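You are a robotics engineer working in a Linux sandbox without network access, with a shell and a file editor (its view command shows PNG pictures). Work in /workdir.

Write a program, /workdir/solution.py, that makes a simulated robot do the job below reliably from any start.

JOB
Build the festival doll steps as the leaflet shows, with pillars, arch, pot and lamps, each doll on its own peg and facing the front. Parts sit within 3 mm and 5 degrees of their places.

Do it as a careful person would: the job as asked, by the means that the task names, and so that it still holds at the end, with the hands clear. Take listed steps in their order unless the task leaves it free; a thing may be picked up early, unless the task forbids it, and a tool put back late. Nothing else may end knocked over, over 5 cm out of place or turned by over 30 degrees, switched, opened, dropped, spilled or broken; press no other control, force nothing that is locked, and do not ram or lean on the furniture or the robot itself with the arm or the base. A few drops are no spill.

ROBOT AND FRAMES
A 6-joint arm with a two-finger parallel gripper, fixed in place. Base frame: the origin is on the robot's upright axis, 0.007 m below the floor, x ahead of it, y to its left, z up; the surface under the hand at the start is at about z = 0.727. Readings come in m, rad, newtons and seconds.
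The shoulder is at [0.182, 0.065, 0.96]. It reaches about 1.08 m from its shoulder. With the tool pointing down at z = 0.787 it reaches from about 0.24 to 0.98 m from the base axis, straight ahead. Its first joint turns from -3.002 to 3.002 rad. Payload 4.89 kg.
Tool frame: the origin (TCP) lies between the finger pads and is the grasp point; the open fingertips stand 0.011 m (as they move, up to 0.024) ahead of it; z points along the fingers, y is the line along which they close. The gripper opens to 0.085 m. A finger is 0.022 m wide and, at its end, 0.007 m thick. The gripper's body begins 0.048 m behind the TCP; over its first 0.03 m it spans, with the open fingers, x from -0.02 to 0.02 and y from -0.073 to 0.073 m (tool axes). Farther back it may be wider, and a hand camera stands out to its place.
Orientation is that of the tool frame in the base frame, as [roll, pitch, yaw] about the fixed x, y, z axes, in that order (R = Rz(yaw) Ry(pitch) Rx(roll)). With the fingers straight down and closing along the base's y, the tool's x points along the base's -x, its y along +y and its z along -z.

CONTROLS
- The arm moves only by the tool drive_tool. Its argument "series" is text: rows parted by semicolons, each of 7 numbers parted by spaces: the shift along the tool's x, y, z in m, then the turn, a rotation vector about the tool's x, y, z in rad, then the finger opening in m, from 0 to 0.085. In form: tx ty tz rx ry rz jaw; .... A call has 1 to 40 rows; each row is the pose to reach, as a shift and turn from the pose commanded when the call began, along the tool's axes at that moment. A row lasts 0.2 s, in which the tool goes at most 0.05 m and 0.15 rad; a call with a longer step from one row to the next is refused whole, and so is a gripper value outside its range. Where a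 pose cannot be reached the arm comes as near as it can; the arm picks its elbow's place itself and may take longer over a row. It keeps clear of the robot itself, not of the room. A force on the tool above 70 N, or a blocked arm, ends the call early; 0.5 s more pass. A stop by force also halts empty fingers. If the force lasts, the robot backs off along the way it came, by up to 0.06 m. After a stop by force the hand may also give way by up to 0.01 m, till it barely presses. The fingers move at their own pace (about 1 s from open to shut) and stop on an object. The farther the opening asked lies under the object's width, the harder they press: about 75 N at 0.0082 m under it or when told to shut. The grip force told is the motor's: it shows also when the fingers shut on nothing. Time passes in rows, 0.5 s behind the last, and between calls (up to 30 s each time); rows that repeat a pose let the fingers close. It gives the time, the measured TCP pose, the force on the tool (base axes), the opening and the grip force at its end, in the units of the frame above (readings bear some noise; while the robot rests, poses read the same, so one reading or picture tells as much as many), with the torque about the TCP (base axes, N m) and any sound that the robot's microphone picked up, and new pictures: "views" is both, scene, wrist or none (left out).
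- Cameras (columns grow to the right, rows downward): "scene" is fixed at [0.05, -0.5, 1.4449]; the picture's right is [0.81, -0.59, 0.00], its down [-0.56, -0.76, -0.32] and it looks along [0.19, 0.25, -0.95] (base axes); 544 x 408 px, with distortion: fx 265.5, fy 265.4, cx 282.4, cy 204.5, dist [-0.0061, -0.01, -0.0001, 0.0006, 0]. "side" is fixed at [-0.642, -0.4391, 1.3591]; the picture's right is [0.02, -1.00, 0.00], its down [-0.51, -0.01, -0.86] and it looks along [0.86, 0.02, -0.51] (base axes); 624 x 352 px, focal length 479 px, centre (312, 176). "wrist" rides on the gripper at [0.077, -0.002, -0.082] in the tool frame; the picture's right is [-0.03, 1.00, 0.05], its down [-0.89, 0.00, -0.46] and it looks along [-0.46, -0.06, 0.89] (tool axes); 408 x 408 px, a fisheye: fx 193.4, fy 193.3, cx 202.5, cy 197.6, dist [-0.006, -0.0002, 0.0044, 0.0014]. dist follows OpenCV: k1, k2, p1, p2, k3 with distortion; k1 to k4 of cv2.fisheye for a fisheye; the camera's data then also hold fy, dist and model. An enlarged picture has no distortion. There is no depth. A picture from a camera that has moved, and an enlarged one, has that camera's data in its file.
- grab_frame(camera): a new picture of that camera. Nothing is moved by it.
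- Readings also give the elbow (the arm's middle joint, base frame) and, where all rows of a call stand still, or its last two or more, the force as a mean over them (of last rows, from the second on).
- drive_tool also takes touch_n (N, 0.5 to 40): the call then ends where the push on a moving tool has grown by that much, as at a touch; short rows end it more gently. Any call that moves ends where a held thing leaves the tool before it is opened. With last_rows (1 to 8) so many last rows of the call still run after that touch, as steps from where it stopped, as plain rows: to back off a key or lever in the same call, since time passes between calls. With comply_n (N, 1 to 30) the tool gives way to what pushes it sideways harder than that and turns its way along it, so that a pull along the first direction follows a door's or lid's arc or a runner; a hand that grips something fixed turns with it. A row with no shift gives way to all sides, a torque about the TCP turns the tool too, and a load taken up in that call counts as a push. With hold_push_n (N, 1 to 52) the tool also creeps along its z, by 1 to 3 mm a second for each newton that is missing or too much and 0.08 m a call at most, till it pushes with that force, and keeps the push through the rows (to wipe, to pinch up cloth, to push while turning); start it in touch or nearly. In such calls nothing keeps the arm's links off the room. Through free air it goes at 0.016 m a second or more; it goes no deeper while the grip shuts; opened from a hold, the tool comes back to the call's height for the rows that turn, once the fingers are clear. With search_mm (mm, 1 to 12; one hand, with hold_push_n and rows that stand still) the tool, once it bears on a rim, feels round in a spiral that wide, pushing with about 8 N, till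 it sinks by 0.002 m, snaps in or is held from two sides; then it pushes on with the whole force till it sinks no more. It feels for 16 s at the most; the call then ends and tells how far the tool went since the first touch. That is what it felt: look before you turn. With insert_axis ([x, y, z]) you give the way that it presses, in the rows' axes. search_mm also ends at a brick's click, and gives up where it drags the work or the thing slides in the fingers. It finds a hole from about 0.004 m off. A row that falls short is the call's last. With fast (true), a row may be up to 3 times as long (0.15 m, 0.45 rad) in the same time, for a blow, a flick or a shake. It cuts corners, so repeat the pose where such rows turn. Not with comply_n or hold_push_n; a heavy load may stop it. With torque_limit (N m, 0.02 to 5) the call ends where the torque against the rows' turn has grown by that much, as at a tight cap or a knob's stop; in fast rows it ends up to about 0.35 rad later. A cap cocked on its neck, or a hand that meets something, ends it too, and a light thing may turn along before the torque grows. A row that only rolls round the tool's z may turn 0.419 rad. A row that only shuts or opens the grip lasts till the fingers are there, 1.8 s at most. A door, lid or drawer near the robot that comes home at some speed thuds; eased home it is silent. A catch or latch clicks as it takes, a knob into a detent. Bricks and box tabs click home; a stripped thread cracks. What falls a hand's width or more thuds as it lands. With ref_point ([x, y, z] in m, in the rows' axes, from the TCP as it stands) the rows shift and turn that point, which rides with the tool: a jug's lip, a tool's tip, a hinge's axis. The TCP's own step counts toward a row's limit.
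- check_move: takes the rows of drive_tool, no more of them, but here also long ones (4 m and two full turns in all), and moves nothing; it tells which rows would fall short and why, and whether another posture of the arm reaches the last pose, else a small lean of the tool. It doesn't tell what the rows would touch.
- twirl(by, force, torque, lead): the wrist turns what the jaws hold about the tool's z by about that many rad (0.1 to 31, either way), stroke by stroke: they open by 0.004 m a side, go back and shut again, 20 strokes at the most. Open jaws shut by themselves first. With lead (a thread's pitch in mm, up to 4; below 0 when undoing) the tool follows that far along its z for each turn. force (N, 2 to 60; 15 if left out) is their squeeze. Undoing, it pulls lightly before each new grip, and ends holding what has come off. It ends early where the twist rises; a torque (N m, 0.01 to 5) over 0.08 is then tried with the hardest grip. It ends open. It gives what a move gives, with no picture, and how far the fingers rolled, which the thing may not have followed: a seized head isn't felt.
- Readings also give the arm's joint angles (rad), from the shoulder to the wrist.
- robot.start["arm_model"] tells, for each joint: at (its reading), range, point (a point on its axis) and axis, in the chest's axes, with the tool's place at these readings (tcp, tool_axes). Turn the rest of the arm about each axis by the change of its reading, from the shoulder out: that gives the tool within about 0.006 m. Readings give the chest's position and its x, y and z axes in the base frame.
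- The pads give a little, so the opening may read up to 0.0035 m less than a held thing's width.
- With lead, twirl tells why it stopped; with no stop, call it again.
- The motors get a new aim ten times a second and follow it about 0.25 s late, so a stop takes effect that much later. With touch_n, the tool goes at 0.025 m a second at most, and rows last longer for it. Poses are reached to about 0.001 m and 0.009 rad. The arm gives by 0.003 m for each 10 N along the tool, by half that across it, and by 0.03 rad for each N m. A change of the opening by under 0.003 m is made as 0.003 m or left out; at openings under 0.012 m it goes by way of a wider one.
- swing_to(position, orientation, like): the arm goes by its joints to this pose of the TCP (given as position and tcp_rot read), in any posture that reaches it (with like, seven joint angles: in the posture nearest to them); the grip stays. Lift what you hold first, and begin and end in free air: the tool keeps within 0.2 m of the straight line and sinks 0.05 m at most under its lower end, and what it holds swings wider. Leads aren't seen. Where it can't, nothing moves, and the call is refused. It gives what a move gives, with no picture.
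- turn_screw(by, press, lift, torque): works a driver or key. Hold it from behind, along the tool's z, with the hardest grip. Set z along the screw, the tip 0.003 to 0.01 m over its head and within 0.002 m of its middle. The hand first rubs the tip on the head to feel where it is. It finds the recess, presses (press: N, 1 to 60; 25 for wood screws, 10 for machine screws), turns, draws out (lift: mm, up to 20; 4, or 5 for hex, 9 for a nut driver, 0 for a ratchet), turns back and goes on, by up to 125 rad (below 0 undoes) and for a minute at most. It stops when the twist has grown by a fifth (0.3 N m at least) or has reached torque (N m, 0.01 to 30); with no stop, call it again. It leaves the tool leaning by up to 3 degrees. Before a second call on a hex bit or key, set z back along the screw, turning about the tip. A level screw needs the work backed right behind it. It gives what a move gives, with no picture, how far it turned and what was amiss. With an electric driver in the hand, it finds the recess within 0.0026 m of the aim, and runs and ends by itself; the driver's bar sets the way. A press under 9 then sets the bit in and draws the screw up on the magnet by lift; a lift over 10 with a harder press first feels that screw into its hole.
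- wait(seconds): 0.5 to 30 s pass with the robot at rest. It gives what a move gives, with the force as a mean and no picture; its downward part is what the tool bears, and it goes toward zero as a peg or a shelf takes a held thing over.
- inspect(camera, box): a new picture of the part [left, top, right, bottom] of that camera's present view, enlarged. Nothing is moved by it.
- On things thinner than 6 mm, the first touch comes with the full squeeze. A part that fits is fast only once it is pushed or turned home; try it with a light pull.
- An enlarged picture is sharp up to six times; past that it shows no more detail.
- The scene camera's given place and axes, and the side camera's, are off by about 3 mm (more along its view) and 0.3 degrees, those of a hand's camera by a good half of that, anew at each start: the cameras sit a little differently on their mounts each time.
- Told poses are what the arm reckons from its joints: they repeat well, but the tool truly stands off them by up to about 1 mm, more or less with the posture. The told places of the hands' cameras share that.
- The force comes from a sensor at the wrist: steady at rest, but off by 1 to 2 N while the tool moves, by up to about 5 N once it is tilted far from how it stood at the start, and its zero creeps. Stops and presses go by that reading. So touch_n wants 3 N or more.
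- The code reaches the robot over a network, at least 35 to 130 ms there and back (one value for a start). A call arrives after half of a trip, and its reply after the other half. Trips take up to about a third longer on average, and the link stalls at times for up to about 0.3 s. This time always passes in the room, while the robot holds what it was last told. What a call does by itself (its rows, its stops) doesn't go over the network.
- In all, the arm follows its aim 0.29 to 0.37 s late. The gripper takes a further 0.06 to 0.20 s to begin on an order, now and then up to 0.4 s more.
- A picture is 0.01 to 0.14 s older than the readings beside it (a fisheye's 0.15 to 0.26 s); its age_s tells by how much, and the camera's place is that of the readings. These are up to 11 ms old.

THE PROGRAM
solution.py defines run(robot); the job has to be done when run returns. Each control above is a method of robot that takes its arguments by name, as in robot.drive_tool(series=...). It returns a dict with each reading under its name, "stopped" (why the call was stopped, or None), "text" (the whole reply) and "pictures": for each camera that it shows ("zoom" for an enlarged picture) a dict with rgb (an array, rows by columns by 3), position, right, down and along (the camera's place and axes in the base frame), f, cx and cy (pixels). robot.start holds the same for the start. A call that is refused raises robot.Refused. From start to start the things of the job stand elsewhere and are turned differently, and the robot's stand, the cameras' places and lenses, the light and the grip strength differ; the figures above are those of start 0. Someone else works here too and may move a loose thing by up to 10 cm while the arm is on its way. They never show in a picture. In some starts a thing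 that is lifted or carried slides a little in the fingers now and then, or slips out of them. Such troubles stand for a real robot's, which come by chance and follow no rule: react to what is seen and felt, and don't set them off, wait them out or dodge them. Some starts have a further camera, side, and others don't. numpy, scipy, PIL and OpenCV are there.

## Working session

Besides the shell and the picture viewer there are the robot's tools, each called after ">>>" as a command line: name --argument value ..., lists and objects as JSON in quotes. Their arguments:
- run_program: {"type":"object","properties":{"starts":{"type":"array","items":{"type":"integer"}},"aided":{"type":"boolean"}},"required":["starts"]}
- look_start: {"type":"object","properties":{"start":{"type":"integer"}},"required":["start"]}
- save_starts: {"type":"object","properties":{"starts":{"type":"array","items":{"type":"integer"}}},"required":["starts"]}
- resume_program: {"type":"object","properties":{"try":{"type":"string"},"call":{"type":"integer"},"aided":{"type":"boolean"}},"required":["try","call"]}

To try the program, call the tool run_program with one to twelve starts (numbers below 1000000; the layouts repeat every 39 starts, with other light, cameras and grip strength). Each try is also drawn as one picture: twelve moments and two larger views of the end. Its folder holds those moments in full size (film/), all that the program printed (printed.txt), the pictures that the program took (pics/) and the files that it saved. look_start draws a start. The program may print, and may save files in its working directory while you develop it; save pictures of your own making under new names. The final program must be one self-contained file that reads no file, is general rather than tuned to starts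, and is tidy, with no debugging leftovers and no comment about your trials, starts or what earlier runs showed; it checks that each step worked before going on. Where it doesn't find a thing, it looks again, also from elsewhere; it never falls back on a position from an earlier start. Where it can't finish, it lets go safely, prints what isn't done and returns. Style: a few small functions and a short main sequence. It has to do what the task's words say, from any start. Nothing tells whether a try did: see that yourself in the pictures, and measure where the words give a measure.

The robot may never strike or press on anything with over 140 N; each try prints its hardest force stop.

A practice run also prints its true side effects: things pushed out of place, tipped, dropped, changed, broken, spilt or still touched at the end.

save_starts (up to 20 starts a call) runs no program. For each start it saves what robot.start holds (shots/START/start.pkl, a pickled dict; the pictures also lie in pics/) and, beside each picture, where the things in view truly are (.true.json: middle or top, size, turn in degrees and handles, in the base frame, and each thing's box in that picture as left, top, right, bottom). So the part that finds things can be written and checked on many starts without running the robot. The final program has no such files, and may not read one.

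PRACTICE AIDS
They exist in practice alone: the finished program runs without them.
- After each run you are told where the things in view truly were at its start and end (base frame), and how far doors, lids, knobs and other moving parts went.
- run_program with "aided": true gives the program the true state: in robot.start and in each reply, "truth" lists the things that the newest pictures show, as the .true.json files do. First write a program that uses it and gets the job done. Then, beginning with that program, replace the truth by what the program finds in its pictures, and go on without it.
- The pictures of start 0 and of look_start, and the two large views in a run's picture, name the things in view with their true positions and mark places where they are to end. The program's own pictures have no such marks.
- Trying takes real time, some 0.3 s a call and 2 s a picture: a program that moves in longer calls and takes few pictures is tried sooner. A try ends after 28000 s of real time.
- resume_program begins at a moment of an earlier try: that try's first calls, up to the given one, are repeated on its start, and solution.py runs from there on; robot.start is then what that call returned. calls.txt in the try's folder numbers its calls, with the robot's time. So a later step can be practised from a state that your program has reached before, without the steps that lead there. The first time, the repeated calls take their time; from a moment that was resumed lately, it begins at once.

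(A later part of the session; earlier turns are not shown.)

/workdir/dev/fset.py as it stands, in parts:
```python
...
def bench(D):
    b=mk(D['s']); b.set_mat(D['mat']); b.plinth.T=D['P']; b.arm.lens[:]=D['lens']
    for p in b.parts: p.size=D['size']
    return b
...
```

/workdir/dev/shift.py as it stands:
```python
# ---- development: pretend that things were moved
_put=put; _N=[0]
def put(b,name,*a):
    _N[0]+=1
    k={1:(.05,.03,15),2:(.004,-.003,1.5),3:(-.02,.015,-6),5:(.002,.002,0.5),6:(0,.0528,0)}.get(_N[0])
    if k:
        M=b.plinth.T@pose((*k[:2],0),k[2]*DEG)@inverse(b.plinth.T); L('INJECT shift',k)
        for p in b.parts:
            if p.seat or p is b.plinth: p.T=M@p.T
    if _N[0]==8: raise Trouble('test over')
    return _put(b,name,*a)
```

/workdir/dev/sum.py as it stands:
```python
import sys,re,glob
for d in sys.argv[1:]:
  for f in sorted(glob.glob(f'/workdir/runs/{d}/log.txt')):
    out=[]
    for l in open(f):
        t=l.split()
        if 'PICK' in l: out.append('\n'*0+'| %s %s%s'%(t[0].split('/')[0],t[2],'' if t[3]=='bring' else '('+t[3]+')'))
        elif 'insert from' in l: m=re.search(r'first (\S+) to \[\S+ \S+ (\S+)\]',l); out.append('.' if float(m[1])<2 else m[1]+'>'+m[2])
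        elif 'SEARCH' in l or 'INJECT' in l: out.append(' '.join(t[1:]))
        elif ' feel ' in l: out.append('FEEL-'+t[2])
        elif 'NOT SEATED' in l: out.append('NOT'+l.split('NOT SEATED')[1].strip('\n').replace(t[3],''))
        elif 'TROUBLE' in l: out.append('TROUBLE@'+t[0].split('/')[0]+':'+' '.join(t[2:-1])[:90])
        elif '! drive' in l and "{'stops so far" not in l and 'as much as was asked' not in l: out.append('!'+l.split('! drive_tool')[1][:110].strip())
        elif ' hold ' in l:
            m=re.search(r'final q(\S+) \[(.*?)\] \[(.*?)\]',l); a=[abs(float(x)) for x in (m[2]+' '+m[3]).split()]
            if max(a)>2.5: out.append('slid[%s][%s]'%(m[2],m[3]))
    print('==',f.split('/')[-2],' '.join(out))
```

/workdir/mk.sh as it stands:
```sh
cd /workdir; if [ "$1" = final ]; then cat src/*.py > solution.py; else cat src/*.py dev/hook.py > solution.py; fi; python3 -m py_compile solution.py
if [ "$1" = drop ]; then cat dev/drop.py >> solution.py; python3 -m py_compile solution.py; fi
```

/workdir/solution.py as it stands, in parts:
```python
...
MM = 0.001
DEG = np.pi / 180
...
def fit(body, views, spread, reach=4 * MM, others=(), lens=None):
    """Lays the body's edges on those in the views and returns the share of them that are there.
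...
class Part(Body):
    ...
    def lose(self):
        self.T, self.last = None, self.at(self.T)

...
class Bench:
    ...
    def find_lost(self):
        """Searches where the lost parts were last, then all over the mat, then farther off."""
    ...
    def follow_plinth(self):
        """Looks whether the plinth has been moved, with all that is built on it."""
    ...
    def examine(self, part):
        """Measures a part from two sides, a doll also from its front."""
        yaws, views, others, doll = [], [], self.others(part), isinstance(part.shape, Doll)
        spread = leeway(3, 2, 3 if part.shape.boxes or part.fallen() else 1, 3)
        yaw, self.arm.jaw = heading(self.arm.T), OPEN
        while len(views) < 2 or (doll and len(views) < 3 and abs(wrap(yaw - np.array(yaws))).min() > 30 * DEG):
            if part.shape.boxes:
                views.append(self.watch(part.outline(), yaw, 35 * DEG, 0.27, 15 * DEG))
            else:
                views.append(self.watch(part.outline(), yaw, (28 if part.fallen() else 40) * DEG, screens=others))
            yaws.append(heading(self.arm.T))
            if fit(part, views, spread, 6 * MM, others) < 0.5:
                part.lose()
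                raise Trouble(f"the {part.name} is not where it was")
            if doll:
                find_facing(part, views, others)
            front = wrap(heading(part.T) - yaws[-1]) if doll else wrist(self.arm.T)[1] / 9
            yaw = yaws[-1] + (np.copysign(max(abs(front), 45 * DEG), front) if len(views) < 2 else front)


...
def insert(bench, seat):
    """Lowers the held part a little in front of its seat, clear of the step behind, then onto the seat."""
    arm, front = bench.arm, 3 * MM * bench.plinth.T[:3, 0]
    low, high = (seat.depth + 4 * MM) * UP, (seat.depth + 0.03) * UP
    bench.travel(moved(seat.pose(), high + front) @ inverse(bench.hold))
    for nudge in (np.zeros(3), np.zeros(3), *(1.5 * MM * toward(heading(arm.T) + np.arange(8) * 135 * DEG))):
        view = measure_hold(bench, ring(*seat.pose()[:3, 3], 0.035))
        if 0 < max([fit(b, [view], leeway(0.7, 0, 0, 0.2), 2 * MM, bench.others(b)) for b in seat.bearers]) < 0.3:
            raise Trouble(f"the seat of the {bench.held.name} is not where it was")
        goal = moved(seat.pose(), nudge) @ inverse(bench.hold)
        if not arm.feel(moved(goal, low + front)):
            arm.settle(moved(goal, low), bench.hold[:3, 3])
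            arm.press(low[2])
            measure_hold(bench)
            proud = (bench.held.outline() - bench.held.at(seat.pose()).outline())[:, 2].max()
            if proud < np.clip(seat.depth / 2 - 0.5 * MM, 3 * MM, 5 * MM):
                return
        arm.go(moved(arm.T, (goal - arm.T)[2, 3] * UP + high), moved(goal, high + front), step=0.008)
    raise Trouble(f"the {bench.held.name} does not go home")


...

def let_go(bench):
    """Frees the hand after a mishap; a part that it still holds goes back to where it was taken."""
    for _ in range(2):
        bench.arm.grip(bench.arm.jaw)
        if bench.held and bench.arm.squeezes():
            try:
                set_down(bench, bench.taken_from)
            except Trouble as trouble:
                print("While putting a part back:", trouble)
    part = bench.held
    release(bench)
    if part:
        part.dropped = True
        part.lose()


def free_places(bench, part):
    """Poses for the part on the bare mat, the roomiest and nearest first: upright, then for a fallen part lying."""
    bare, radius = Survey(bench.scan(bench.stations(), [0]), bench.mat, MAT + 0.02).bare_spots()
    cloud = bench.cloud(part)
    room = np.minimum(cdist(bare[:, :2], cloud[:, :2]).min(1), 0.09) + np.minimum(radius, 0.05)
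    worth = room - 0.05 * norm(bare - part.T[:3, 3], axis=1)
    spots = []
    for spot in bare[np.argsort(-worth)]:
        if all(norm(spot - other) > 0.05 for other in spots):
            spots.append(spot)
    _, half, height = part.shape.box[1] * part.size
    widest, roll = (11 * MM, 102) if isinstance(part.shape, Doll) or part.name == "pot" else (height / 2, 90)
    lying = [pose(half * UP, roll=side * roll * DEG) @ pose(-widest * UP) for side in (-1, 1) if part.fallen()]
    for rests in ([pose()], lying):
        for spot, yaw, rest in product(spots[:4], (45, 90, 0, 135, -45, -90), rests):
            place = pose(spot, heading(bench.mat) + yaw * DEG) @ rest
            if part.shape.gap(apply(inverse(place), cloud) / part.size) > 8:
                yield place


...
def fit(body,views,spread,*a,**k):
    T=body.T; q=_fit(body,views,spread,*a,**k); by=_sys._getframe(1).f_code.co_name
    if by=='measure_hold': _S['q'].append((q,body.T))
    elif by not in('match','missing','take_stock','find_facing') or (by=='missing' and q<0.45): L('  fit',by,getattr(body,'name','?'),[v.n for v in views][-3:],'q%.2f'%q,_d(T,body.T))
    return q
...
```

```bash
cd /workdir && cat > dev/e72.py <<'EOF'
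from dev.ed import *
sub('h_build','np.arange(8) * 135 * DEG','np.arange(4) * 90 * DEG')
sub('h_build','''                let_go(bench)
                bench.find_lost()
                bench.follow_plinth()
                upset = False
''','''                recover(bench, seat)
                upset = False
''')
sub('h_build','''def free_places(bench, part):''','''def recover(bench, seat):
    """After a mishap: frees the hand, and looks anew where the loose parts and the seat are."""
    let_go(bench)
    bench.find_lost()
    bench.follow_plinth()
    if len(seat.bearers) > 1:
        for bearer in seat.bearers:
            bench.examine(bearer)


def free_places(bench, part):''')
sub('g_bench','''            if fit(part, views, spread, 6 * MM, others) < 0.5:
                part.lose()''','''            if fit(part, views, spread, 6 * MM, others) < 0.5 and not part.seat:
                part.lose()''')
EOF
python3 -m dev.e72 && sh mk.sh && cat dev/shift.py >> solution.py
```

```text
(no output)
```

>>> run_program --starts '[163,166]' --aided true

```text
start 163: the program ran to its end; ended at 813 s after 470 calls; force stops 0; side effects: none; picture: runs/037_start163/film.png
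truly, at the start (base frame, m): doll steps plinth middle [0.42, -0.211, 0.747], turned -124.0 degrees; white stepped side middle [0.544, -0.136, 0.804], turned 52.0 degrees; white stepped side middle [0.573, -0.099, 0.804], turned 52.0 degrees; red tread middle [0.152, -0.34, 0.75], turned 46.0 degrees; red tread middle [0.214, -0.377, 0.75], turned 46.0 degrees; red tread middle [0.267, -0.437, 0.75], turned 34.0 degrees; gold pillar middle [0.439, -0.037, 0.779], turned 6.0 degrees; gold pillar middle [0.437, 0.005, 0.779], turned 24.0 degrees; green arch middle [0.327, -0.482, 0.756], turned 52.0 degrees; white doll middle [0.5, 0.136, 0.757], turned 54.0 degrees; orange doll middle [0.47, 0.092, 0.76], turned 77.0 degrees; purple doll middle [0.456, 0.052, 0.757], turned 176.0 degrees; blue doll middle [0.633, 0.049, 0.762], turned 32.0 degrees; pink doll middle [0.673, -0.032, 0.761], turned 135.0 degrees; yellow doll middle [0.511, 0.019, 0.762], turned 36.0 degrees; red doll middle [0.647, -0.074, 0.766], turned 172.0 degrees
truly, at the end (base frame, m): doll steps plinth middle [0.421, -0.211, 0.747], turned -124.0 degrees; white stepped side middle [0.385, -0.293, 0.81], turned -124.0 degrees; white stepped side middle [0.483, -0.148, 0.81], turned -124.0 degrees; red tread middle [0.434, -0.22, 0.824], turned 56.0 degrees; red tread middle [0.471, -0.247, 0.861], turned 56.0 degrees; red tread middle [0.396, -0.195, 0.787], turned 56.0 degrees; gold pillar middle [0.439, -0.037, 0.779], turned 6.0 degrees; gold pillar middle [0.437, 0.005, 0.779], turned 24.0 degrees; green arch middle [0.327, -0.482, 0.756], turned 52.0 degrees; white doll middle [0.5, 0.136, 0.757], turned 54.0 degrees; orange doll middle [0.47, 0.092, 0.76], turned 77.0 degrees; purple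 doll middle [0.456, 0.052, 0.757], turned 176.0 degrees; blue doll middle [0.633, 0.049, 0.762], turned 32.0 degrees; pink doll middle [0.673, -0.032, 0.761], turned 135.0 degrees; yellow doll middle [0.511, 0.019, 0.762], turned 36.0 degrees; red doll middle [0.471, -0.246, 0.894], turned -124.0 degrees
Trying again: the seat of the side is not where it was
Trying again: the side does not go home
Trying again: the seat of the tread is not where it was
Not finished: test over. Not in place: arch, pillar, pillar, lamp, lamp, green, blue, yellow, pink, orange, white, purple
real 839 s, cpu 106 s, 108 views

start 166: the program ran to its end; ended at 790 s after 457 calls; force stops 0; side effects: none; picture: runs/037_start166/film.png
truly, at the start (base frame, m): doll steps plinth middle [0.319, -0.326, 0.75], turned -151.0 degrees; white stepped side middle [0.462, -0.256, 0.808], turned 47.0 degrees; white stepped side middle [0.493, -0.221, 0.808], turned 47.0 degrees; red tread middle [0.038, -0.43, 0.753], turned 47.0 degrees; red tread middle [0.092, -0.48, 0.753], turned -129.0 degrees; red tread middle [0.131, -0.53, 0.753], turned 49.0 degrees; gold pillar middle [0.358, -0.148, 0.783], turned -36.0 degrees; gold pillar middle [0.367, -0.079, 0.783], turned -77.0 degrees; green arch middle [0.21, -0.589, 0.759], turned 47.0 degrees; white doll middle [0.5, -0.024, 0.76], turned 25.0 degrees; orange doll middle [0.436, 0.017, 0.763], turned 114.0 degrees; purple doll middle [0.465, -0.067, 0.76], turned -72.0 degrees; blue doll middle [0.529, -0.116, 0.765], turned 77.0 degrees; pink doll middle [0.48, -0.165, 0.764], turned 167.0 degrees; yellow doll middle [0.567, -0.071, 0.765], turned -128.0 degrees; red doll middle [0.387, -0.048, 0.769],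 turned -142.0 degrees
truly, at the end (base frame, m): doll steps plinth middle [0.32, -0.326, 0.75], turned -151.0 degrees; white stepped side middle [0.249, -0.385, 0.814], turned -151.0 degrees; white stepped side middle [0.406, -0.297, 0.814], turned -151.0 degrees; red tread middle [0.305, -0.3, 0.791], turned 29.0 degrees; red tread middle [0.328, -0.34, 0.829], turned -151.0 degrees; red tread middle [0.35, -0.382, 0.867], turned 29.0 degrees; gold pillar middle [0.359, -0.148, 0.783], turned -36.0 degrees; gold pillar middle [0.367, -0.079, 0.783], turned -77.0 degrees; green arch middle [0.21, -0.589, 0.759], turned 47.0 degrees; white doll middle [0.5, -0.024, 0.76], turned 25.0 degrees; orange doll middle [0.436, 0.017, 0.763], turned 114.0 degrees; purple doll middle [0.465, -0.067, 0.76], turned -72.0 degrees; blue doll middle [0.529, -0.116, 0.765], turned 77.0 degrees; pink doll middle [0.48, -0.165, 0.764], turned 167.0 degrees; yellow doll middle [0.567, -0.071, 0.765], turned -128.0 degrees; red doll middle [0.35, -0.382, 0.899], turned -151.0 degrees
Trying again: the seat of the side is not where it was
Trying again: the seat of the side is not where it was
Trying again: the tread does not go home
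Not finished: test over. Not in place: arch, pillar, pillar, lamp, lamp, green, blue, yellow, pink, orange, white, purple
real 853 s, cpu 100 s, 109 views
```

```bash
cd /workdir; python3 dev/sum.py '037*' | cut -c1-900; rm -rf src_037; cp -r src src_037; sh mk.sh; grep -c INJECT solution.py; df -h /workdir | tail -1
```

```text
== 037_start163 INJECT shift (0.05, 0.03, 15) | 64 side TROUBLE@76:the seat of the side is not where it was FEEL-set_down | 105 side . INJECT shift (0.004, -0.003, 1.5) | 137 side 11.2>11.5 11.2>11.2 11.2>11.1 11.3>11.3 11.7>11.1 11.3>11.4 TROUBLE@194:the side does not go home FEEL-set_down | 223 side . INJECT shift (-0.02, 0.015, -6) | 257 tread TROUBLE@268:the seat of the tread is not where it was FEEL-set_down | 308 tread . | 342 tread . INJECT shift (0.002, 0.002, 0.5) | 374 tread 25.4>0.5 INJECT shift (0, 0.0528, 0) | 409 pot . | 441 red . TROUBLE@466:test over
== 037_start166 INJECT shift (0.05, 0.03, 15) | 64 side FEEL-insert FEEL-insert FEEL-insert TROUBLE@85:the seat of the side is not where it was FEEL-set_down | 114 side . INJECT shift (0.004, -0.003, 1.5) | 145 side TROUBLE@156:the seat of the side is not where it was FEEL-set_down | 184 side . INJECT shift (-0.02, 0.015, -6) | 214 tread FEEL-insert FEEL-insert slid[-0.3 0.3 -0.1][0.0 2.8 -0.1] FEEL-insert FEEL-insert FEEL-insert FEEL-insert TROUBLE@241:the tread does not go home !{'out of reach, approached as far as the arm can': "row 12 (row 12: the arm would meet the robot's body; shor | 281 tread . | 314 tread FEEL-pick . INJECT shift (0.002, 0.002, 0.5) | 346 tread 26.5>26.3 26.5>26.3 26.1>0.4 INJECT shift (0, 0.0528, 0) | 399 pot . | 430 red . TROUBLE@453:test over
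0
/dev/vda        252G  8.0G   74G  10% /
```

```bash
cd /workdir; grep -A8 "^241/.*TROUBLE" runs/037_start166/log.txt | cut -c1-300; grep -c INJECT solution.py
```

```text
241/416 TROUBLE the tread does not go home insert<bring<put<put<build
245/422   hold tread [63] q0 0.37 qz 0.38 qf 0.87 final q0.87 [0.1 -0.1 -0.2] [-0.1 2.3 0.0]
247/428   ! drive_tool {'out of reach, approached as far as the arm can': "row 12 (row 12: the arm would meet the robot's body; short by 0.003 m and 0.0 rad)"}
261/448   fit follow_plinth plinth [64, 65, 66] q0.18 [1.1 -4.9 0.0][0.0 0.0 -0.5]
261/448   fit follow_plinth plinth [64, 65, 66] q0.77 [-1.0 -0.0 0.0][0.0 0.0 -0.8]
261/448 SEATED side [0.7 0.3 0.3] tilt 0.3 turn 0.2
261/448 SEATED side [0.8 0.5 0.8] tilt 0.4 turn -0.1
264/452   fit examine side [67] q0.89 [-1.0 -0.8 -1.2][0.6 -0.4 0.3]
267/455   fit examine side [67, 68] q0.87 [-0.2 -0.1 0.6][-0.5 0.3 0.1]
0
```

>>> run_program --starts '[200,201,202,203,204,205,206,207,208,209]'

```text
start 200: the program ran to its end; ended at 1334 s after 840 calls; force stops 0; side effects: none; picture: runs/038_start200/film.png
truly, at the start (base frame, m): doll steps plinth middle [0.408, -0.429, 0.738], turned -133.0 degrees; white stepped side middle [0.54, -0.329, 0.798], turned 50.0 degrees; white stepped side middle [0.571, -0.292, 0.798], turned 50.0 degrees; red tread middle [0.061, -0.549, 0.741], turned 71.0 degrees; red tread middle [0.173, -0.556, 0.742], turned 50.0 degrees; red tread middle [0.228, -0.624, 0.742], turned 50.0 degrees; gold pillar middle [0.419, -0.242, 0.773], turned -122.0 degrees; gold pillar middle [0.42, -0.182, 0.773], turned 13.0 degrees; green arch middle [0.285, -0.661, 0.748], turned -127.0 degrees; white doll middle [0.475, -0.06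, 0.749], turned -158.0 degrees; orange doll middle [0.528, -0.127, 0.752], turned 22.0 degrees; purple doll middle [0.564, -0.103, 0.749], turned 170.0 degrees; blue doll middle [0.516, -0.024, 0.755], turned 55.0 degrees; pink doll middle [0.637, -0.294, 0.753], turned -111.0 degrees; yellow doll middle [0.652, -0.157, 0.755], turned -59.0 degrees; red doll middle [0.503, -0.172, 0.758], turned 116.0 degrees
truly, at the end (base frame, m): doll steps plinth middle [0.408, -0.429, 0.738], turned -133.0 degrees; white stepped side middle [0.357, -0.508, 0.804], turned -133.0 degrees; white stepped side middle [0.483, -0.374, 0.804], turned -134.0 degrees; red tread middle [0.42, -0.441, 0.82], turned 47.0 degrees; red tread middle [0.385, -0.408, 0.781], turned 47.0 degrees; red tread middle [0.455, -0.474, 0.859], turned 47.0 degrees; gold pillar middle [0.393, -0.542, 0.907], turned -145.0 degrees; gold pillar middle [0.518, -0.408, 0.907], turned 9.0 degrees; green arch middle [0.456, -0.475, 0.967], turned -133.0 degrees; white doll middle [0.422, -0.368, 0.806], turned -133.0 degrees; orange doll middle [0.385, -0.407, 0.809], turned -134.0 degrees; purple doll middle [0.349, -0.446, 0.806], turned -134.0 degrees; blue doll middle [0.456, -0.402, 0.85], turned -134.0 degrees; pink doll middle [0.42, -0.441, 0.848], turned -133.0 degrees; yellow doll middle [0.383, -0.48, 0.85], turned -134.0 degrees; red doll middle [0.491, -0.435, 0.892], turned -132.0 degrees
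Trying again: the arch does not go home
Trying again: the arch is not where it was
The doll steps are built.
real 1615 s, cpu 161 s, 209 views

start 201: the program ran to its end; ended at 1160 s after 731 calls; force stops 0; side effects: none; picture: runs/038_start201/film.png
truly, at the start (base frame, m): doll steps plinth middle [0.354, -0.387, 0.739], turned -137.0 degrees; white stepped side middle [0.508, -0.299, 0.799], turned 39.0 degrees; white stepped side middle [0.545, -0.268, 0.799], turned 39.0 degrees; red tread middle [0.048, -0.392, 0.742], turned 47.0 degrees; red tread middle [0.102, -0.456, 0.742], turned 55.0 degrees; red tread middle [0.144, -0.546, 0.742], turned 47.0 degrees; gold pillar middle [0.38, -0.174, 0.773], turned 40.0 degrees; gold pillar middle [0.434, -0.116, 0.773], turned -119.0 degrees; green arch middle [0.184, -0.618, 0.748], turned 57.0 degrees; white doll middle [0.654, -0.141, 0.75], turned -24.0 degrees; orange doll middle [0.489, -0.059, 0.753], turned -25.0 degrees; purple doll middle [0.65, -0.232, 0.75], turned -85.0 degrees; blue doll middle [0.517, -0.133, 0.755], turned -32.0 degrees; pink doll middle [0.525, 0.001, 0.754], turned -59.0 degrees; yellow doll middle [0.617, -0.168, 0.755], turned -49.0 degrees; red doll middle [0.475, -0.125, 0.759], turned -157.0 degrees
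truly, at the end (base frame, m): doll steps plinth middle [0.354, -0.387, 0.738], turned -137.0 degrees; white stepped side middle [0.433, -0.337, 0.804], turned -137.0 degrees; white stepped side middle [0.298, -0.462, 0.804], turned -137.0 degrees; red tread middle [0.333, -0.364, 0.781], turned 43.0 degrees; red tread middle [0.366, -0.4, 0.82], turned 43.0 degrees; red tread middle [0.398, -0.435, 0.859], turned 43.0 degrees; gold pillar middle [0.466, -0.373, 0.907], turned 32.0 degrees; gold pillar middle [0.331, -0.498, 0.907], turned -155.0 degrees; green arch middle [0.399, -0.436, 0.967], turned 43.0 degrees; white doll middle [0.372, -0.328, 0.806], turned -135.0 degrees; orange doll middle [0.332, -0.364, 0.809], turned -137.0 degrees; purple doll middle [0.294, -0.4, 0.806], turned -136.0 degrees; blue doll middle [0.404, -0.364, 0.85], turned -137.0 degrees; pink doll middle [0.365, -0.399, 0.848], turned -137.0 degrees; yellow doll middle [0.326, -0.436, 0.85], turned -137.0 degrees; red doll middle [0.438, -0.399, 0.892], turned -138.0 degrees
The doll steps are built.
real 1410 s, cpu 137 s, 177 views

start 202: the program ran to its end; ended at 1145 s after 739 calls; force stops 0; side effects: none; picture: runs/038_start202/film.png
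truly, at the start (base frame, m): doll steps plinth middle [0.42, -0.211, 0.747], turned -124.0 degrees; white stepped side middle [0.544, -0.136, 0.804], turned 52.0 degrees; white stepped side middle [0.573, -0.099, 0.804], turned 52.0 degrees; red tread middle [0.152, -0.34, 0.75], turned 46.0 degrees; red tread middle [0.214, -0.377, 0.75], turned 46.0 degrees; red tread middle [0.267, -0.437, 0.75], turned 34.0 degrees; gold pillar middle [0.439, -0.037, 0.779], turned 6.0 degrees; gold pillar middle [0.437, 0.005, 0.779], turned 24.0 degrees; green arch middle [0.327, -0.482, 0.756], turned 52.0 degrees; white doll middle [0.5, 0.136, 0.757], turned 54.0 degrees; orange doll middle [0.47, 0.092, 0.76], turned 77.0 degrees; purple doll middle [0.456, 0.052, 0.757], turned 176.0 degrees; blue doll middle [0.633, 0.049, 0.762], turned 32.0 degrees; pink doll middle [0.673, -0.032, 0.761], turned 135.0 degrees; yellow doll middle [0.511, 0.019, 0.762], turned 36.0 degrees; red doll middle [0.647, -0.074, 0.766], turned 172.0 degrees
truly, at the end (base frame, m): doll steps plinth middle [0.42, -0.211, 0.747], turned -124.0 degrees; white stepped side middle [0.384, -0.293, 0.81], turned -124.0 degrees; white stepped side middle [0.483, -0.148, 0.81], turned -124.0 degrees; red tread middle [0.472, -0.247, 0.861], turned 56.0 degrees; red tread middle [0.396, -0.195, 0.787], turned 56.0 degrees; red tread middle [0.435, -0.22, 0.824], turned 56.0 degrees; gold pillar middle [0.522, -0.174, 0.907], turned 9.0 degrees; gold pillar middle [0.423, -0.319, 0.907], turned -12.0 degrees; green arch middle [0.472, -0.247, 0.965], turned 56.0 degrees; white doll middle [0.424, -0.153, 0.811], turned -125.0 degrees; orange doll middle [0.396, -0.194, 0.814], turned -125.0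 degrees; purple doll middle [0.367, -0.237, 0.811], turned -124.0 degrees; blue doll middle [0.463, -0.178, 0.853], turned -124.0 degrees; pink doll middle [0.434, -0.221, 0.852], turned -125.0 degrees; yellow doll middle [0.406, -0.262, 0.853], turned -124.0 degrees; red doll middle [0.5, -0.204, 0.894], turned -124.0 degrees
The doll steps are built.
real 1415 s, cpu 144 s, 177 views

start 203: the program ran to its end; ended at 1357 s after 834 calls; force stops 0; side effects: none; picture: runs/038_start203/film.png
truly, at the start (base frame, m): doll steps plinth middle [0.415, -0.379, 0.736], turned -148.0 degrees; white stepped side middle [0.56, -0.302, 0.795], turned 50.0 degrees; white stepped side middle [0.591, -0.265, 0.795], turned 50.0 degrees; red tread middle [0.141, -0.494, 0.74], turned -130.0 degrees; red tread middle [0.197, -0.531, 0.74], turned 49.0 degrees; red tread middle [0.247, -0.581, 0.74], turned 50.0 degrees; gold pillar middle [0.454, -0.208, 0.77], turned -64.0 degrees; gold pillar middle [0.44, -0.163, 0.77], turned 73.0 degrees; green arch middle [0.296, -0.652, 0.745], turned 71.0 degrees; white doll middle [0.525, -0.009, 0.747], turned -21.0 degrees; orange doll middle [0.516, -0.076, 0.75], turned 20.0 degrees; purple doll middle [0.594, -0.054, 0.747], turned -118.0 degrees; blue doll middle [0.567, -0.134, 0.752], turned -69.0 degrees; pink doll middle [0.613, -0.224, 0.751], turned 126.0 degrees; yellow doll middle [0.526, -0.167, 0.752], turned -90.0 degrees; red doll middle [0.48, -0.11, 0.756], turned 27.0 degrees
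truly, at the end (base frame, m): doll steps plinth middle [0.415, -0.379, 0.736], turned -148.0 degrees; white stepped side middle [0.347, -0.441, 0.8], turned -148.0 degrees; white stepped side middle [0.5, -0.346, 0.8], turned -148.0 degrees; red tread middle [0.398, -0.353, 0.778], turned -148.0 degrees; red tread middle [0.448, -0.433, 0.854], turned 32.0 degrees; red tread middle [0.423, -0.394, 0.816], turned 32.0 degrees; gold pillar middle [0.372, -0.482, 0.901], turned -82.0 degrees; gold pillar middle [0.525, -0.387, 0.901], turned 65.0 degrees; green arch middle [0.448, -0.434, 0.96], turned 31.0 degrees; white doll middle [0.443, -0.325, 0.802], turned -148.0 degrees; orange doll middle [0.398, -0.353, 0.805], turned -149.0 degrees; purple doll middle [0.354, -0.381, 0.802], turned -148.0 degrees; blue doll middle [0.468, -0.366, 0.845], turned -148.0 degrees; pink doll middle [0.423, -0.394, 0.844], turned -148.0 degrees; yellow doll middle [0.379, -0.42, 0.845], turned -148.0 degrees; red doll middle [0.493, -0.405, 0.887], turned -148.0 degrees
Trying again: the part slipped out of the fingers
Trying again: the lamp is not where it was
The doll steps are built.
real 1554 s, cpu 172 s, 205 views

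start 204: the program ran to its end; ended at 1168 s after 731 calls; force stops 0; side effects: none; picture: runs/038_start204/film.png
truly, at the start (base frame, m): doll steps plinth middle [0.435, -0.338, 0.733], turned -135.0 degrees; white stepped side middle [0.579, -0.268, 0.791], turned 43.0 degrees; white stepped side middle [0.614, -0.236, 0.791], turned 43.0 degrees; red tread middle [0.117, -0.451, 0.736], turned 46.0 degrees; red tread middle [0.217, -0.455, 0.736], turned 49.0 degrees; red tread middle [0.241, -0.533, 0.736], turned 39.0 degrees; gold pillar middle [0.477, -0.172, 0.766], turned 35.0 degrees; gold pillar middle [0.487, -0.116, 0.766], turned -126.0 degrees; green arch middle [0.322, -0.572, 0.742], turned 61.0 degrees; white doll middle [0.6, 0.02, 0.744], turned 152.0 degrees; orange doll middle [0.53, -0.021, 0.746], turned 121.0 degrees; purple doll middle [0.723, -0.178, 0.744], turned 88.0 degrees; blue doll middle [0.606, -0.174, 0.748], turned 72.0 degrees; pink doll middle [0.681, -0.214, 0.747], turned -157.0 degrees; yellow doll middle [0.592, -0.063, 0.748], turned -117.0 degrees; red doll middle [0.681, -0.147, 0.752], turned 163.0 degrees
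truly, at the end (base frame, m): doll steps plinth middle [0.435, -0.338, 0.733], turned -135.0 degrees; white stepped side middle [0.383, -0.413, 0.797], turned -136.0 degrees; white stepped side middle [0.51, -0.287, 0.797], turned -135.0 degrees; red tread middle [0.48, -0.384, 0.849], turned 45.0 degrees; red tread middle [0.414, -0.316, 0.774], turned 45.0 degrees; red tread middle [0.447, -0.35, 0.812], turned 45.0 degrees; gold pillar middle [0.416, -0.447, 0.896], turned 11.0 degrees; gold pillar middle [0.544, -0.32, 0.896], turned -133.0 degrees; green arch middle [0.48, -0.384, 0.955], turned 45.0 degrees; white doll middle [0.451, -0.28, 0.798], turned -135.0 degrees; orange doll middle [0.414, -0.316, 0.801], turned -135.0 degrees; purple doll middle [0.377, -0.353, 0.798], turned -136.0 degrees; blue doll middle [0.484, -0.313, 0.841], turned -135.0 degrees; pink doll middle [0.447, -0.35, 0.84], turned -135.0 degrees; yellow doll middle [0.409, -0.387, 0.841], turned -135.0 degrees; red doll middle [0.517, -0.348, 0.882], turned -135.0 degrees
The doll steps are built.
real 1433 s, cpu 142 s, 177 views

start 205: the program ran to its end; ended at 1176 s after 733 calls; force stops 0; side effects: none; picture: runs/038_start205/film.png
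truly, at the start (base frame, m): doll steps plinth middle [0.319, -0.326, 0.75], turned -151.0 degrees; white stepped side middle [0.462, -0.256, 0.808], turned 47.0 degrees; white stepped side middle [0.493, -0.221, 0.808], turned 47.0 degrees; red tread middle [0.038, -0.43, 0.753], turned 47.0 degrees; red tread middle [0.092, -0.48, 0.753], turned -129.0 degrees; red tread middle [0.131, -0.53, 0.753], turned 49.0 degrees; gold pillar middle [0.358, -0.148, 0.783], turned -36.0 degrees; gold pillar middle [0.367, -0.079, 0.783], turned -77.0 degrees; green arch middle [0.21, -0.589, 0.759], turned 47.0 degrees; white doll middle [0.5, -0.024, 0.76], turned 25.0 degrees; orange doll middle [0.436, 0.017, 0.763], turned 114.0 degrees; purple doll middle [0.465, -0.067, 0.76], turned -72.0 degrees; blue doll middle [0.529, -0.116, 0.765], turned 77.0 degrees; pink doll middle [0.48, -0.165, 0.764], turned 167.0 degrees; yellow doll middle [0.567, -0.071, 0.765], turned -128.0 degrees; red doll middle [0.387, -0.048, 0.769], turned -142.0 degrees
truly, at the end (base frame, m): doll steps plinth middle [0.319, -0.326, 0.75], turned -151.0 degrees; white stepped side middle [0.406, -0.297, 0.814], turned -151.0 degrees; white stepped side middle [0.249, -0.384, 0.814], turned -151.0 degrees; red tread middle [0.304, -0.3, 0.791], turned 29.0 degrees; red tread middle [0.35, -0.382, 0.867], turned -151.0 degrees; red tread middle [0.327, -0.341, 0.829], turned 29.0 degrees; gold pillar middle [0.429, -0.338, 0.913], turned -44.0 degrees; gold pillar middle [0.272, -0.426, 0.913], turned -116.0 degrees; green arch middle [0.351, -0.383, 0.972], turned 29.0 degrees; white doll middle [0.35, -0.275, 0.815], turned -151.0 degrees; orange doll middle [0.304, -0.3, 0.818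], turned -150.0 degrees; purple doll middle [0.259, -0.326, 0.815], turned -151.0 degrees; blue doll middle [0.372, -0.315, 0.858], turned -151.0 degrees; pink doll middle [0.327, -0.34, 0.857], turned -150.0 degrees; yellow doll middle [0.282, -0.366, 0.858], turned -150.0 degrees; red doll middle [0.395, -0.357, 0.899], turned -150.0 degrees
The doll steps are built.
real 1386 s, cpu 136 s, 178 views

start 206: the program ran to its end; ended at 1319 s after 800 calls; force stops 0; side effects: none; picture: runs/038_start206/film.png
truly, at the start (base frame, m): doll steps plinth middle [0.458, -0.344, 0.735], turned -139.0 degrees; white stepped side middle [0.597, -0.277, 0.797], turned 44.0 degrees; white stepped side middle [0.633, -0.243, 0.797], turned 44.0 degrees; red tread middle [0.113, -0.428, 0.739], turned -149.0 degrees; red tread middle [0.186, -0.482, 0.739], turned 38.0 degrees; red tread middle [0.243, -0.537, 0.739], turned -133.0 degrees; gold pillar middle [0.502, -0.148, 0.77], turned 126.0 degrees; gold pillar middle [0.497, -0.095, 0.77], turned 162.0 degrees; green arch middle [0.31, -0.612, 0.745], turned 35.0 degrees; white doll middle [0.634, -0.07, 0.746], turned 119.0 degrees; orange doll middle [0.543, -0.05, 0.749], turned 115.0 degrees; purple doll middle [0.64, -0.194, 0.746], turned -28.0 degrees; blue doll middle [0.719, -0.238, 0.752], turned 138.0 degrees; pink doll middle [0.579, -0.028, 0.75], turned 109.0 degrees; yellow doll middle [0.733, -0.097, 0.752], turned 93.0 degrees; red doll middle [0.603, -0.125, 0.756], turned 110.0 degrees
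truly, at the end (base frame, m): doll steps plinth middle [0.458, -0.344, 0.735], turned -139.0 degrees; white stepped side middle [0.398, -0.419, 0.803], turned -139.0 degrees; white stepped side middle [0.541, -0.295, 0.803], turned -139.0 degrees; red tread middle [0.436, -0.32, 0.779], turned -139.0 degrees; red tread middle [0.47, -0.357, 0.819], turned 41.0 degrees; red tread middle [0.502, -0.396, 0.859], turned -139.0 degrees; gold pillar middle [0.574, -0.333, 0.908], turned 113.0 degrees; gold pillar middle [0.431, -0.457, 0.908], turned 118.0 degrees; green arch middle [0.503, -0.395, 0.97], turned 41.0 degrees; white doll middle [0.477, -0.284, 0.804], turned -139.0 degrees; orange doll middle [0.436, -0.32, 0.807], turned -139.0 degrees; purple doll middle [0.395, -0.356, 0.804], turned -139.0 degrees; blue doll middle [0.512, -0.321, 0.849], turned -139.0 degrees; pink doll middle [0.47, -0.357, 0.848], turned -139.0 degrees; yellow doll middle [0.429, -0.394, 0.849], turned -138.0 degrees; red doll middle [0.544, -0.359, 0.893], turned -139.0 degrees
Trying again: the lamp is not in the fingers
Trying again: the lamp is not where it was
The doll steps are built.
real 1488 s, cpu 155 s, 195 views

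start 207: the program ran to its end; ended at 1286 s after 785 calls; force stops 0; side effects: none; picture: runs/038_start207/film.png
truly, at the start (base frame, m): doll steps plinth middle [0.392, -0.326, 0.749], turned -126.0 degrees; white stepped side middle [0.555, -0.237, 0.811], turned 48.0 degrees; white stepped side middle [0.588, -0.2, 0.811], turned 48.0 degrees; red tread middle [0.106, -0.433, 0.753], turned 57.0 degrees; red tread middle [0.169, -0.47, 0.753], turned 51.0 degrees; red tread middle [0.243, -0.524, 0.753], turned 59.0 degrees; gold pillar middle [0.431, -0.116, 0.784], turned -82.0 degrees; gold pillar middle [0.421, -0.069, 0.784], turned 112.0 degrees; green arch middle [0.297, -0.591, 0.759], turned 48.0 degrees; white doll middle [0.553, 0.067, 0.761], turned -92.0 degrees; orange doll middle [0.517, 0.015, 0.764], turned -10.0 degrees; purple doll middle [0.583, -0.151, 0.761], turned 119.0 degrees; blue doll middle [0.672, -0.216, 0.766], turned -154.0 degrees; pink doll middle [0.585, -0.059, 0.765], turned 29.0 degrees; yellow doll middle [0.622, -0.092, 0.766], turned -158.0 degrees; red doll middle [0.69, -0.179, 0.77], turned -32.0 degrees
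truly, at the end (base frame, m): doll steps plinth middle [0.392, -0.326, 0.749], turned -126.0 degrees; white stepped side middle [0.35, -0.413, 0.816], turned -126.0 degrees; white stepped side middle [0.462, -0.261, 0.816], turned -126.0 degrees; red tread middle [0.366, -0.308, 0.793], turned 54.0 degrees; red tread middle [0.406, -0.336, 0.832], turned 54.0 degrees; red tread middle [0.446, -0.366, 0.872], turned 54.0 degrees; gold pillar middle [0.502, -0.29, 0.921], turned -86.0 degrees; gold pillar middle [0.39, -0.442, 0.921], turned 77.0 degrees; green arch middle [0.446, -0.367, 0.983], turned 54.0 degrees; white doll middle [0.399, -0.264, 0.818], turned -126.0 degrees; orange doll middle [0.366, -0.308, 0.821], turned -127.0 degrees; purple doll middle [0.334, -0.352, 0.818], turned -126.0 degrees; blue doll middle [0.437, -0.292, 0.863], turned -126.0 degrees; pink doll middle [0.405, -0.337, 0.862], turned -127.0 degrees; yellow doll middle [0.373, -0.381, 0.863], turned -127.0 degrees; red doll middle [0.478, -0.323, 0.906], turned -125.0 degrees
The doll steps are built.
real 1524 s, cpu 149 s, 188 views

start 208: the program ran to its end; ended at 1282 s after 782 calls; force stops 0; side effects: none; picture: runs/038_start208/film.png
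truly, at the start (base frame, m): doll steps plinth middle [0.467, -0.293, 0.749], turned -127.0 degrees; white stepped side middle [0.607, -0.213, 0.81], turned 44.0 degrees; white stepped side middle [0.642, -0.179, 0.81], turned 44.0 degrees; red tread middle [0.156, -0.37, 0.753], turned 44.0 degrees; red tread middle [0.213, -0.411, 0.753], turned 47.0 degrees; red tread middle [0.257, -0.456, 0.753], turned 48.0 degrees; gold pillar middle [0.486, -0.109, 0.784], turned -173.0 degrees; gold pillar middle [0.507, -0.062, 0.784], turned -119.0 degrees; green arch middle [0.304, -0.535, 0.759], turned 42.0 degrees; white doll middle [0.652, 0.038, 0.76], turned -170.0 degrees; orange doll middle [0.594, 0.074, 0.763], turned 124.0 degrees; purple doll middle [0.561, 0.045, 0.76], turned -64.0 degrees; blue doll middle [0.715, -0.042, 0.765], turned 90.0 degrees; pink doll middle [0.733, -0.176, 0.764], turned 1.0 degrees; red doll middle [0.628, -0.039, 0.769], turned 18.0 degrees; silver toy pot middle [0.649, -0.105, 0.766], turned -105.0 degrees
truly, at the end (base frame, m): doll steps plinth middle [0.467, -0.293, 0.749], turned -127.0 degrees; white stepped side middle [0.538, -0.229, 0.816], turned -127.0 degrees; white stepped side middle [0.425, -0.378, 0.816], turned -127.0 degrees; red tread middle [0.442, -0.273, 0.792], turned 53.0 degrees; red tread middle [0.52, -0.334, 0.871], turned 53.0 degrees; red tread middle [0.482, -0.303, 0.832], turned 53.0 degrees; gold pillar middle [0.464, -0.408, 0.92], turned 165.0 degrees; gold pillar middle [0.577, -0.259, 0.92], turned -130.0 degrees; green arch middle [0.521, -0.334, 0.981], turned 53.0 degrees; white doll middle [0.475, -0.23, 0.817], turned -127.0 degrees; orange doll middle [0.442, -0.273, 0.82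], turned -127.0 degrees; purple doll middle [0.41, -0.316, 0.817], turned -128.0 degrees; blue doll middle [0.514, -0.26, 0.862], turned -127.0 degrees; pink doll middle [0.481, -0.304, 0.861], turned -127.0 degrees; yellow doll middle [0.449, -0.347, 0.862], turned -127.0 degrees; red doll middle [0.553, -0.291, 0.905], turned -127.0 degrees
The doll steps are built.
real 1474 s, cpu 150 s, 187 views

start 209: the program ran to its end; ended at 1194 s after 771 calls; force stops 0; side effects: none; picture: runs/038_start209/film.png
truly, at the start (base frame, m): doll steps plinth middle [0.333, -0.332, 0.747], turned -119.0 degrees; white stepped side middle [0.48, -0.254, 0.806], turned 46.0 degrees; white stepped side middle [0.512, -0.219, 0.806], turned 46.0 degrees; red tread middle [0.054, -0.431, 0.751], turned 49.0 degrees; red tread middle [0.115, -0.482, 0.751], turned 46.0 degrees; red tread middle [0.159, -0.522, 0.751], turned 46.0 degrees; gold pillar middle [0.356, -0.141, 0.781], turned -138.0 degrees; gold pillar middle [0.38, -0.078, 0.781], turned 29.0 degrees; green arch middle [0.231, -0.577, 0.757], turned 62.0 degrees; white doll middle [0.621, -0.153, 0.758], turned -75.0 degrees; orange doll middle [0.478, 0.031, 0.761], turned -164.0 degrees; purple doll middle [0.516, -0.178, 0.758], turned 55.0 degrees; blue doll middle [0.581, -0.225, 0.763], turned 0.0 degrees; pink doll middle [0.388, -0.041, 0.762], turned 136.0 degrees; yellow doll middle [0.466, -0.121, 0.763], turned -23.0 degrees; red doll middle [0.447, 0.007, 0.767], turned -99.0 degrees
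truly, at the end (base frame, m): doll steps plinth middle [0.333, -0.332, 0.747], turned -119.0 degrees; white stepped side middle [0.303, -0.418, 0.811], turned -119.0 degrees; white stepped side middle [0.391, -0.262, 0.811], turned -119.0 degrees; red tread middle [0.306, -0.317, 0.789], turned 61.0 degrees; red tread middle [0.347, -0.339, 0.827], turned 61.0 degrees; red tread middle [0.389, -0.363, 0.864], turned 61.0 degrees; gold pillar middle [0.344, -0.441, 0.911], turned -153.0 degrees; gold pillar middle [0.432, -0.285, 0.911], turned 14.0 degrees; green arch middle [0.388, -0.362, 0.97], turned 61.0 degrees; white doll middle [0.331, -0.272, 0.813], turned -118.0 degrees; orange doll middle [0.306, -0.317, 0.816], turned -119.0 degrees; purple doll middle [0.281, -0.362, 0.813], turned -121.0 degrees; blue doll middle [0.371, -0.294, 0.856], turned -119.0 degrees; pink doll middle [0.346, -0.339, 0.854], turned -119.0 degrees; yellow doll middle [0.322, -0.384, 0.856], turned -120.0 degrees; red doll middle [0.414, -0.318, 0.897], turned -119.0 degrees
The doll steps are built.
real 1440 s, cpu 143 s, 185 views
```

```bash
cd /workdir; python3 dev/sum.py '038*' | sed -E 's/\| [0-9]+ [a-z]+ \. //g; s/\| [0-9]+ [a-z]+ \.$//' | cut -c1-900; ls runs/038_start200/film; python3 -c "
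from PIL import Image; import glob
for f in sorted(glob.glob('runs/038_start200/film/*'))[-3:]+['runs/038_start200/film.png']: print(f,Image.open(f).size)"
```

```text
== 038_start200 | 64 side 9.0>-0.5 | 379 arch slid[-0.5 0.8 -4.4][0.4 -2.8 -0.6] FEEL-insert FEEL-insert FEEL-insert FEEL-insert FEEL-insert 8.9>8.5 TROUBLE@410:the arch does not go home FEEL-set_down TROUBLE@445:the arch is not where it was SEARCH [110] arch[0.285 -0.660 0.747] tilt 0 m1.61 
== 038_start201 | 64 side 10.2>-0.4 | 99 side 9.9>-0.4 
== 038_start202 | 98 side 2.6>0.2 
== 038_start203 | 160 tread !{'stopped': 'stopped in row 5: the held thing left the tool; the commanded pose is now the measured one', 'st TROUBLE@170:the part slipped out of the fingers SEARCH [45] tread[0.246 -0.580 0.740] tilt 2 m1.71 | 540 yellow TROUBLE@546:the lamp is not where it was SEARCH [132] lamp[0.709 -0.197 0.746] tilt 0 m3.02 
== 038_start204 | 97 side slid[-0.6 -0.2 5.9][0.2 -0.0 -0.1] . | 194 tread FEEL-pick . | 349 pillar 2.0>2.0 
== 038_start205 | 158 tread FEEL-pick . 
== 038_start206 | 130 tread FEEL-insert slid[0.2 -0.2 6.2][0.1 0.6 0.0] . | 392 arch slid[0.2 0.2 19.4][-1.1 -0.1 0.1] . | 613 lamp TROUBLE@620:the lamp is not in the fingers TROUBLE@636:the lamp is not where it was SEARCH [150] lamp[0.700 -0.174 0.745] tilt 1 m2.94 
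== 038_start207 | 386 arch slid[0.3 0.2 -3.0][0.4 -1.1 -0.2] 6.9>6.6 slid[-1.2 0.1 0.9][-0.8 -2.6 -0.1] . | 475 blue(turn_aside) FEEL-set_down 
== 038_start208 | 442 pink(turn_aside) FEEL-set_down 
== 038_start209 | 460 blue(turn_aside) FEEL-set_down 
00_0s.png
01_34s.png
02_104s.png
03_152s.png
04_215s.png
05_308s.png
06_432s.png
07_602s.png
08_830s.png
09_976s.png
10_1144s.png
11_1334s.png
runs/038_start200/film/09_976s.png (640, 400)
runs/038_start200/film/10_1144s.png (640, 400)
runs/038_start200/film/11_1334s.png (640, 400)
runs/038_start200/film.png (1280, 1000)
```

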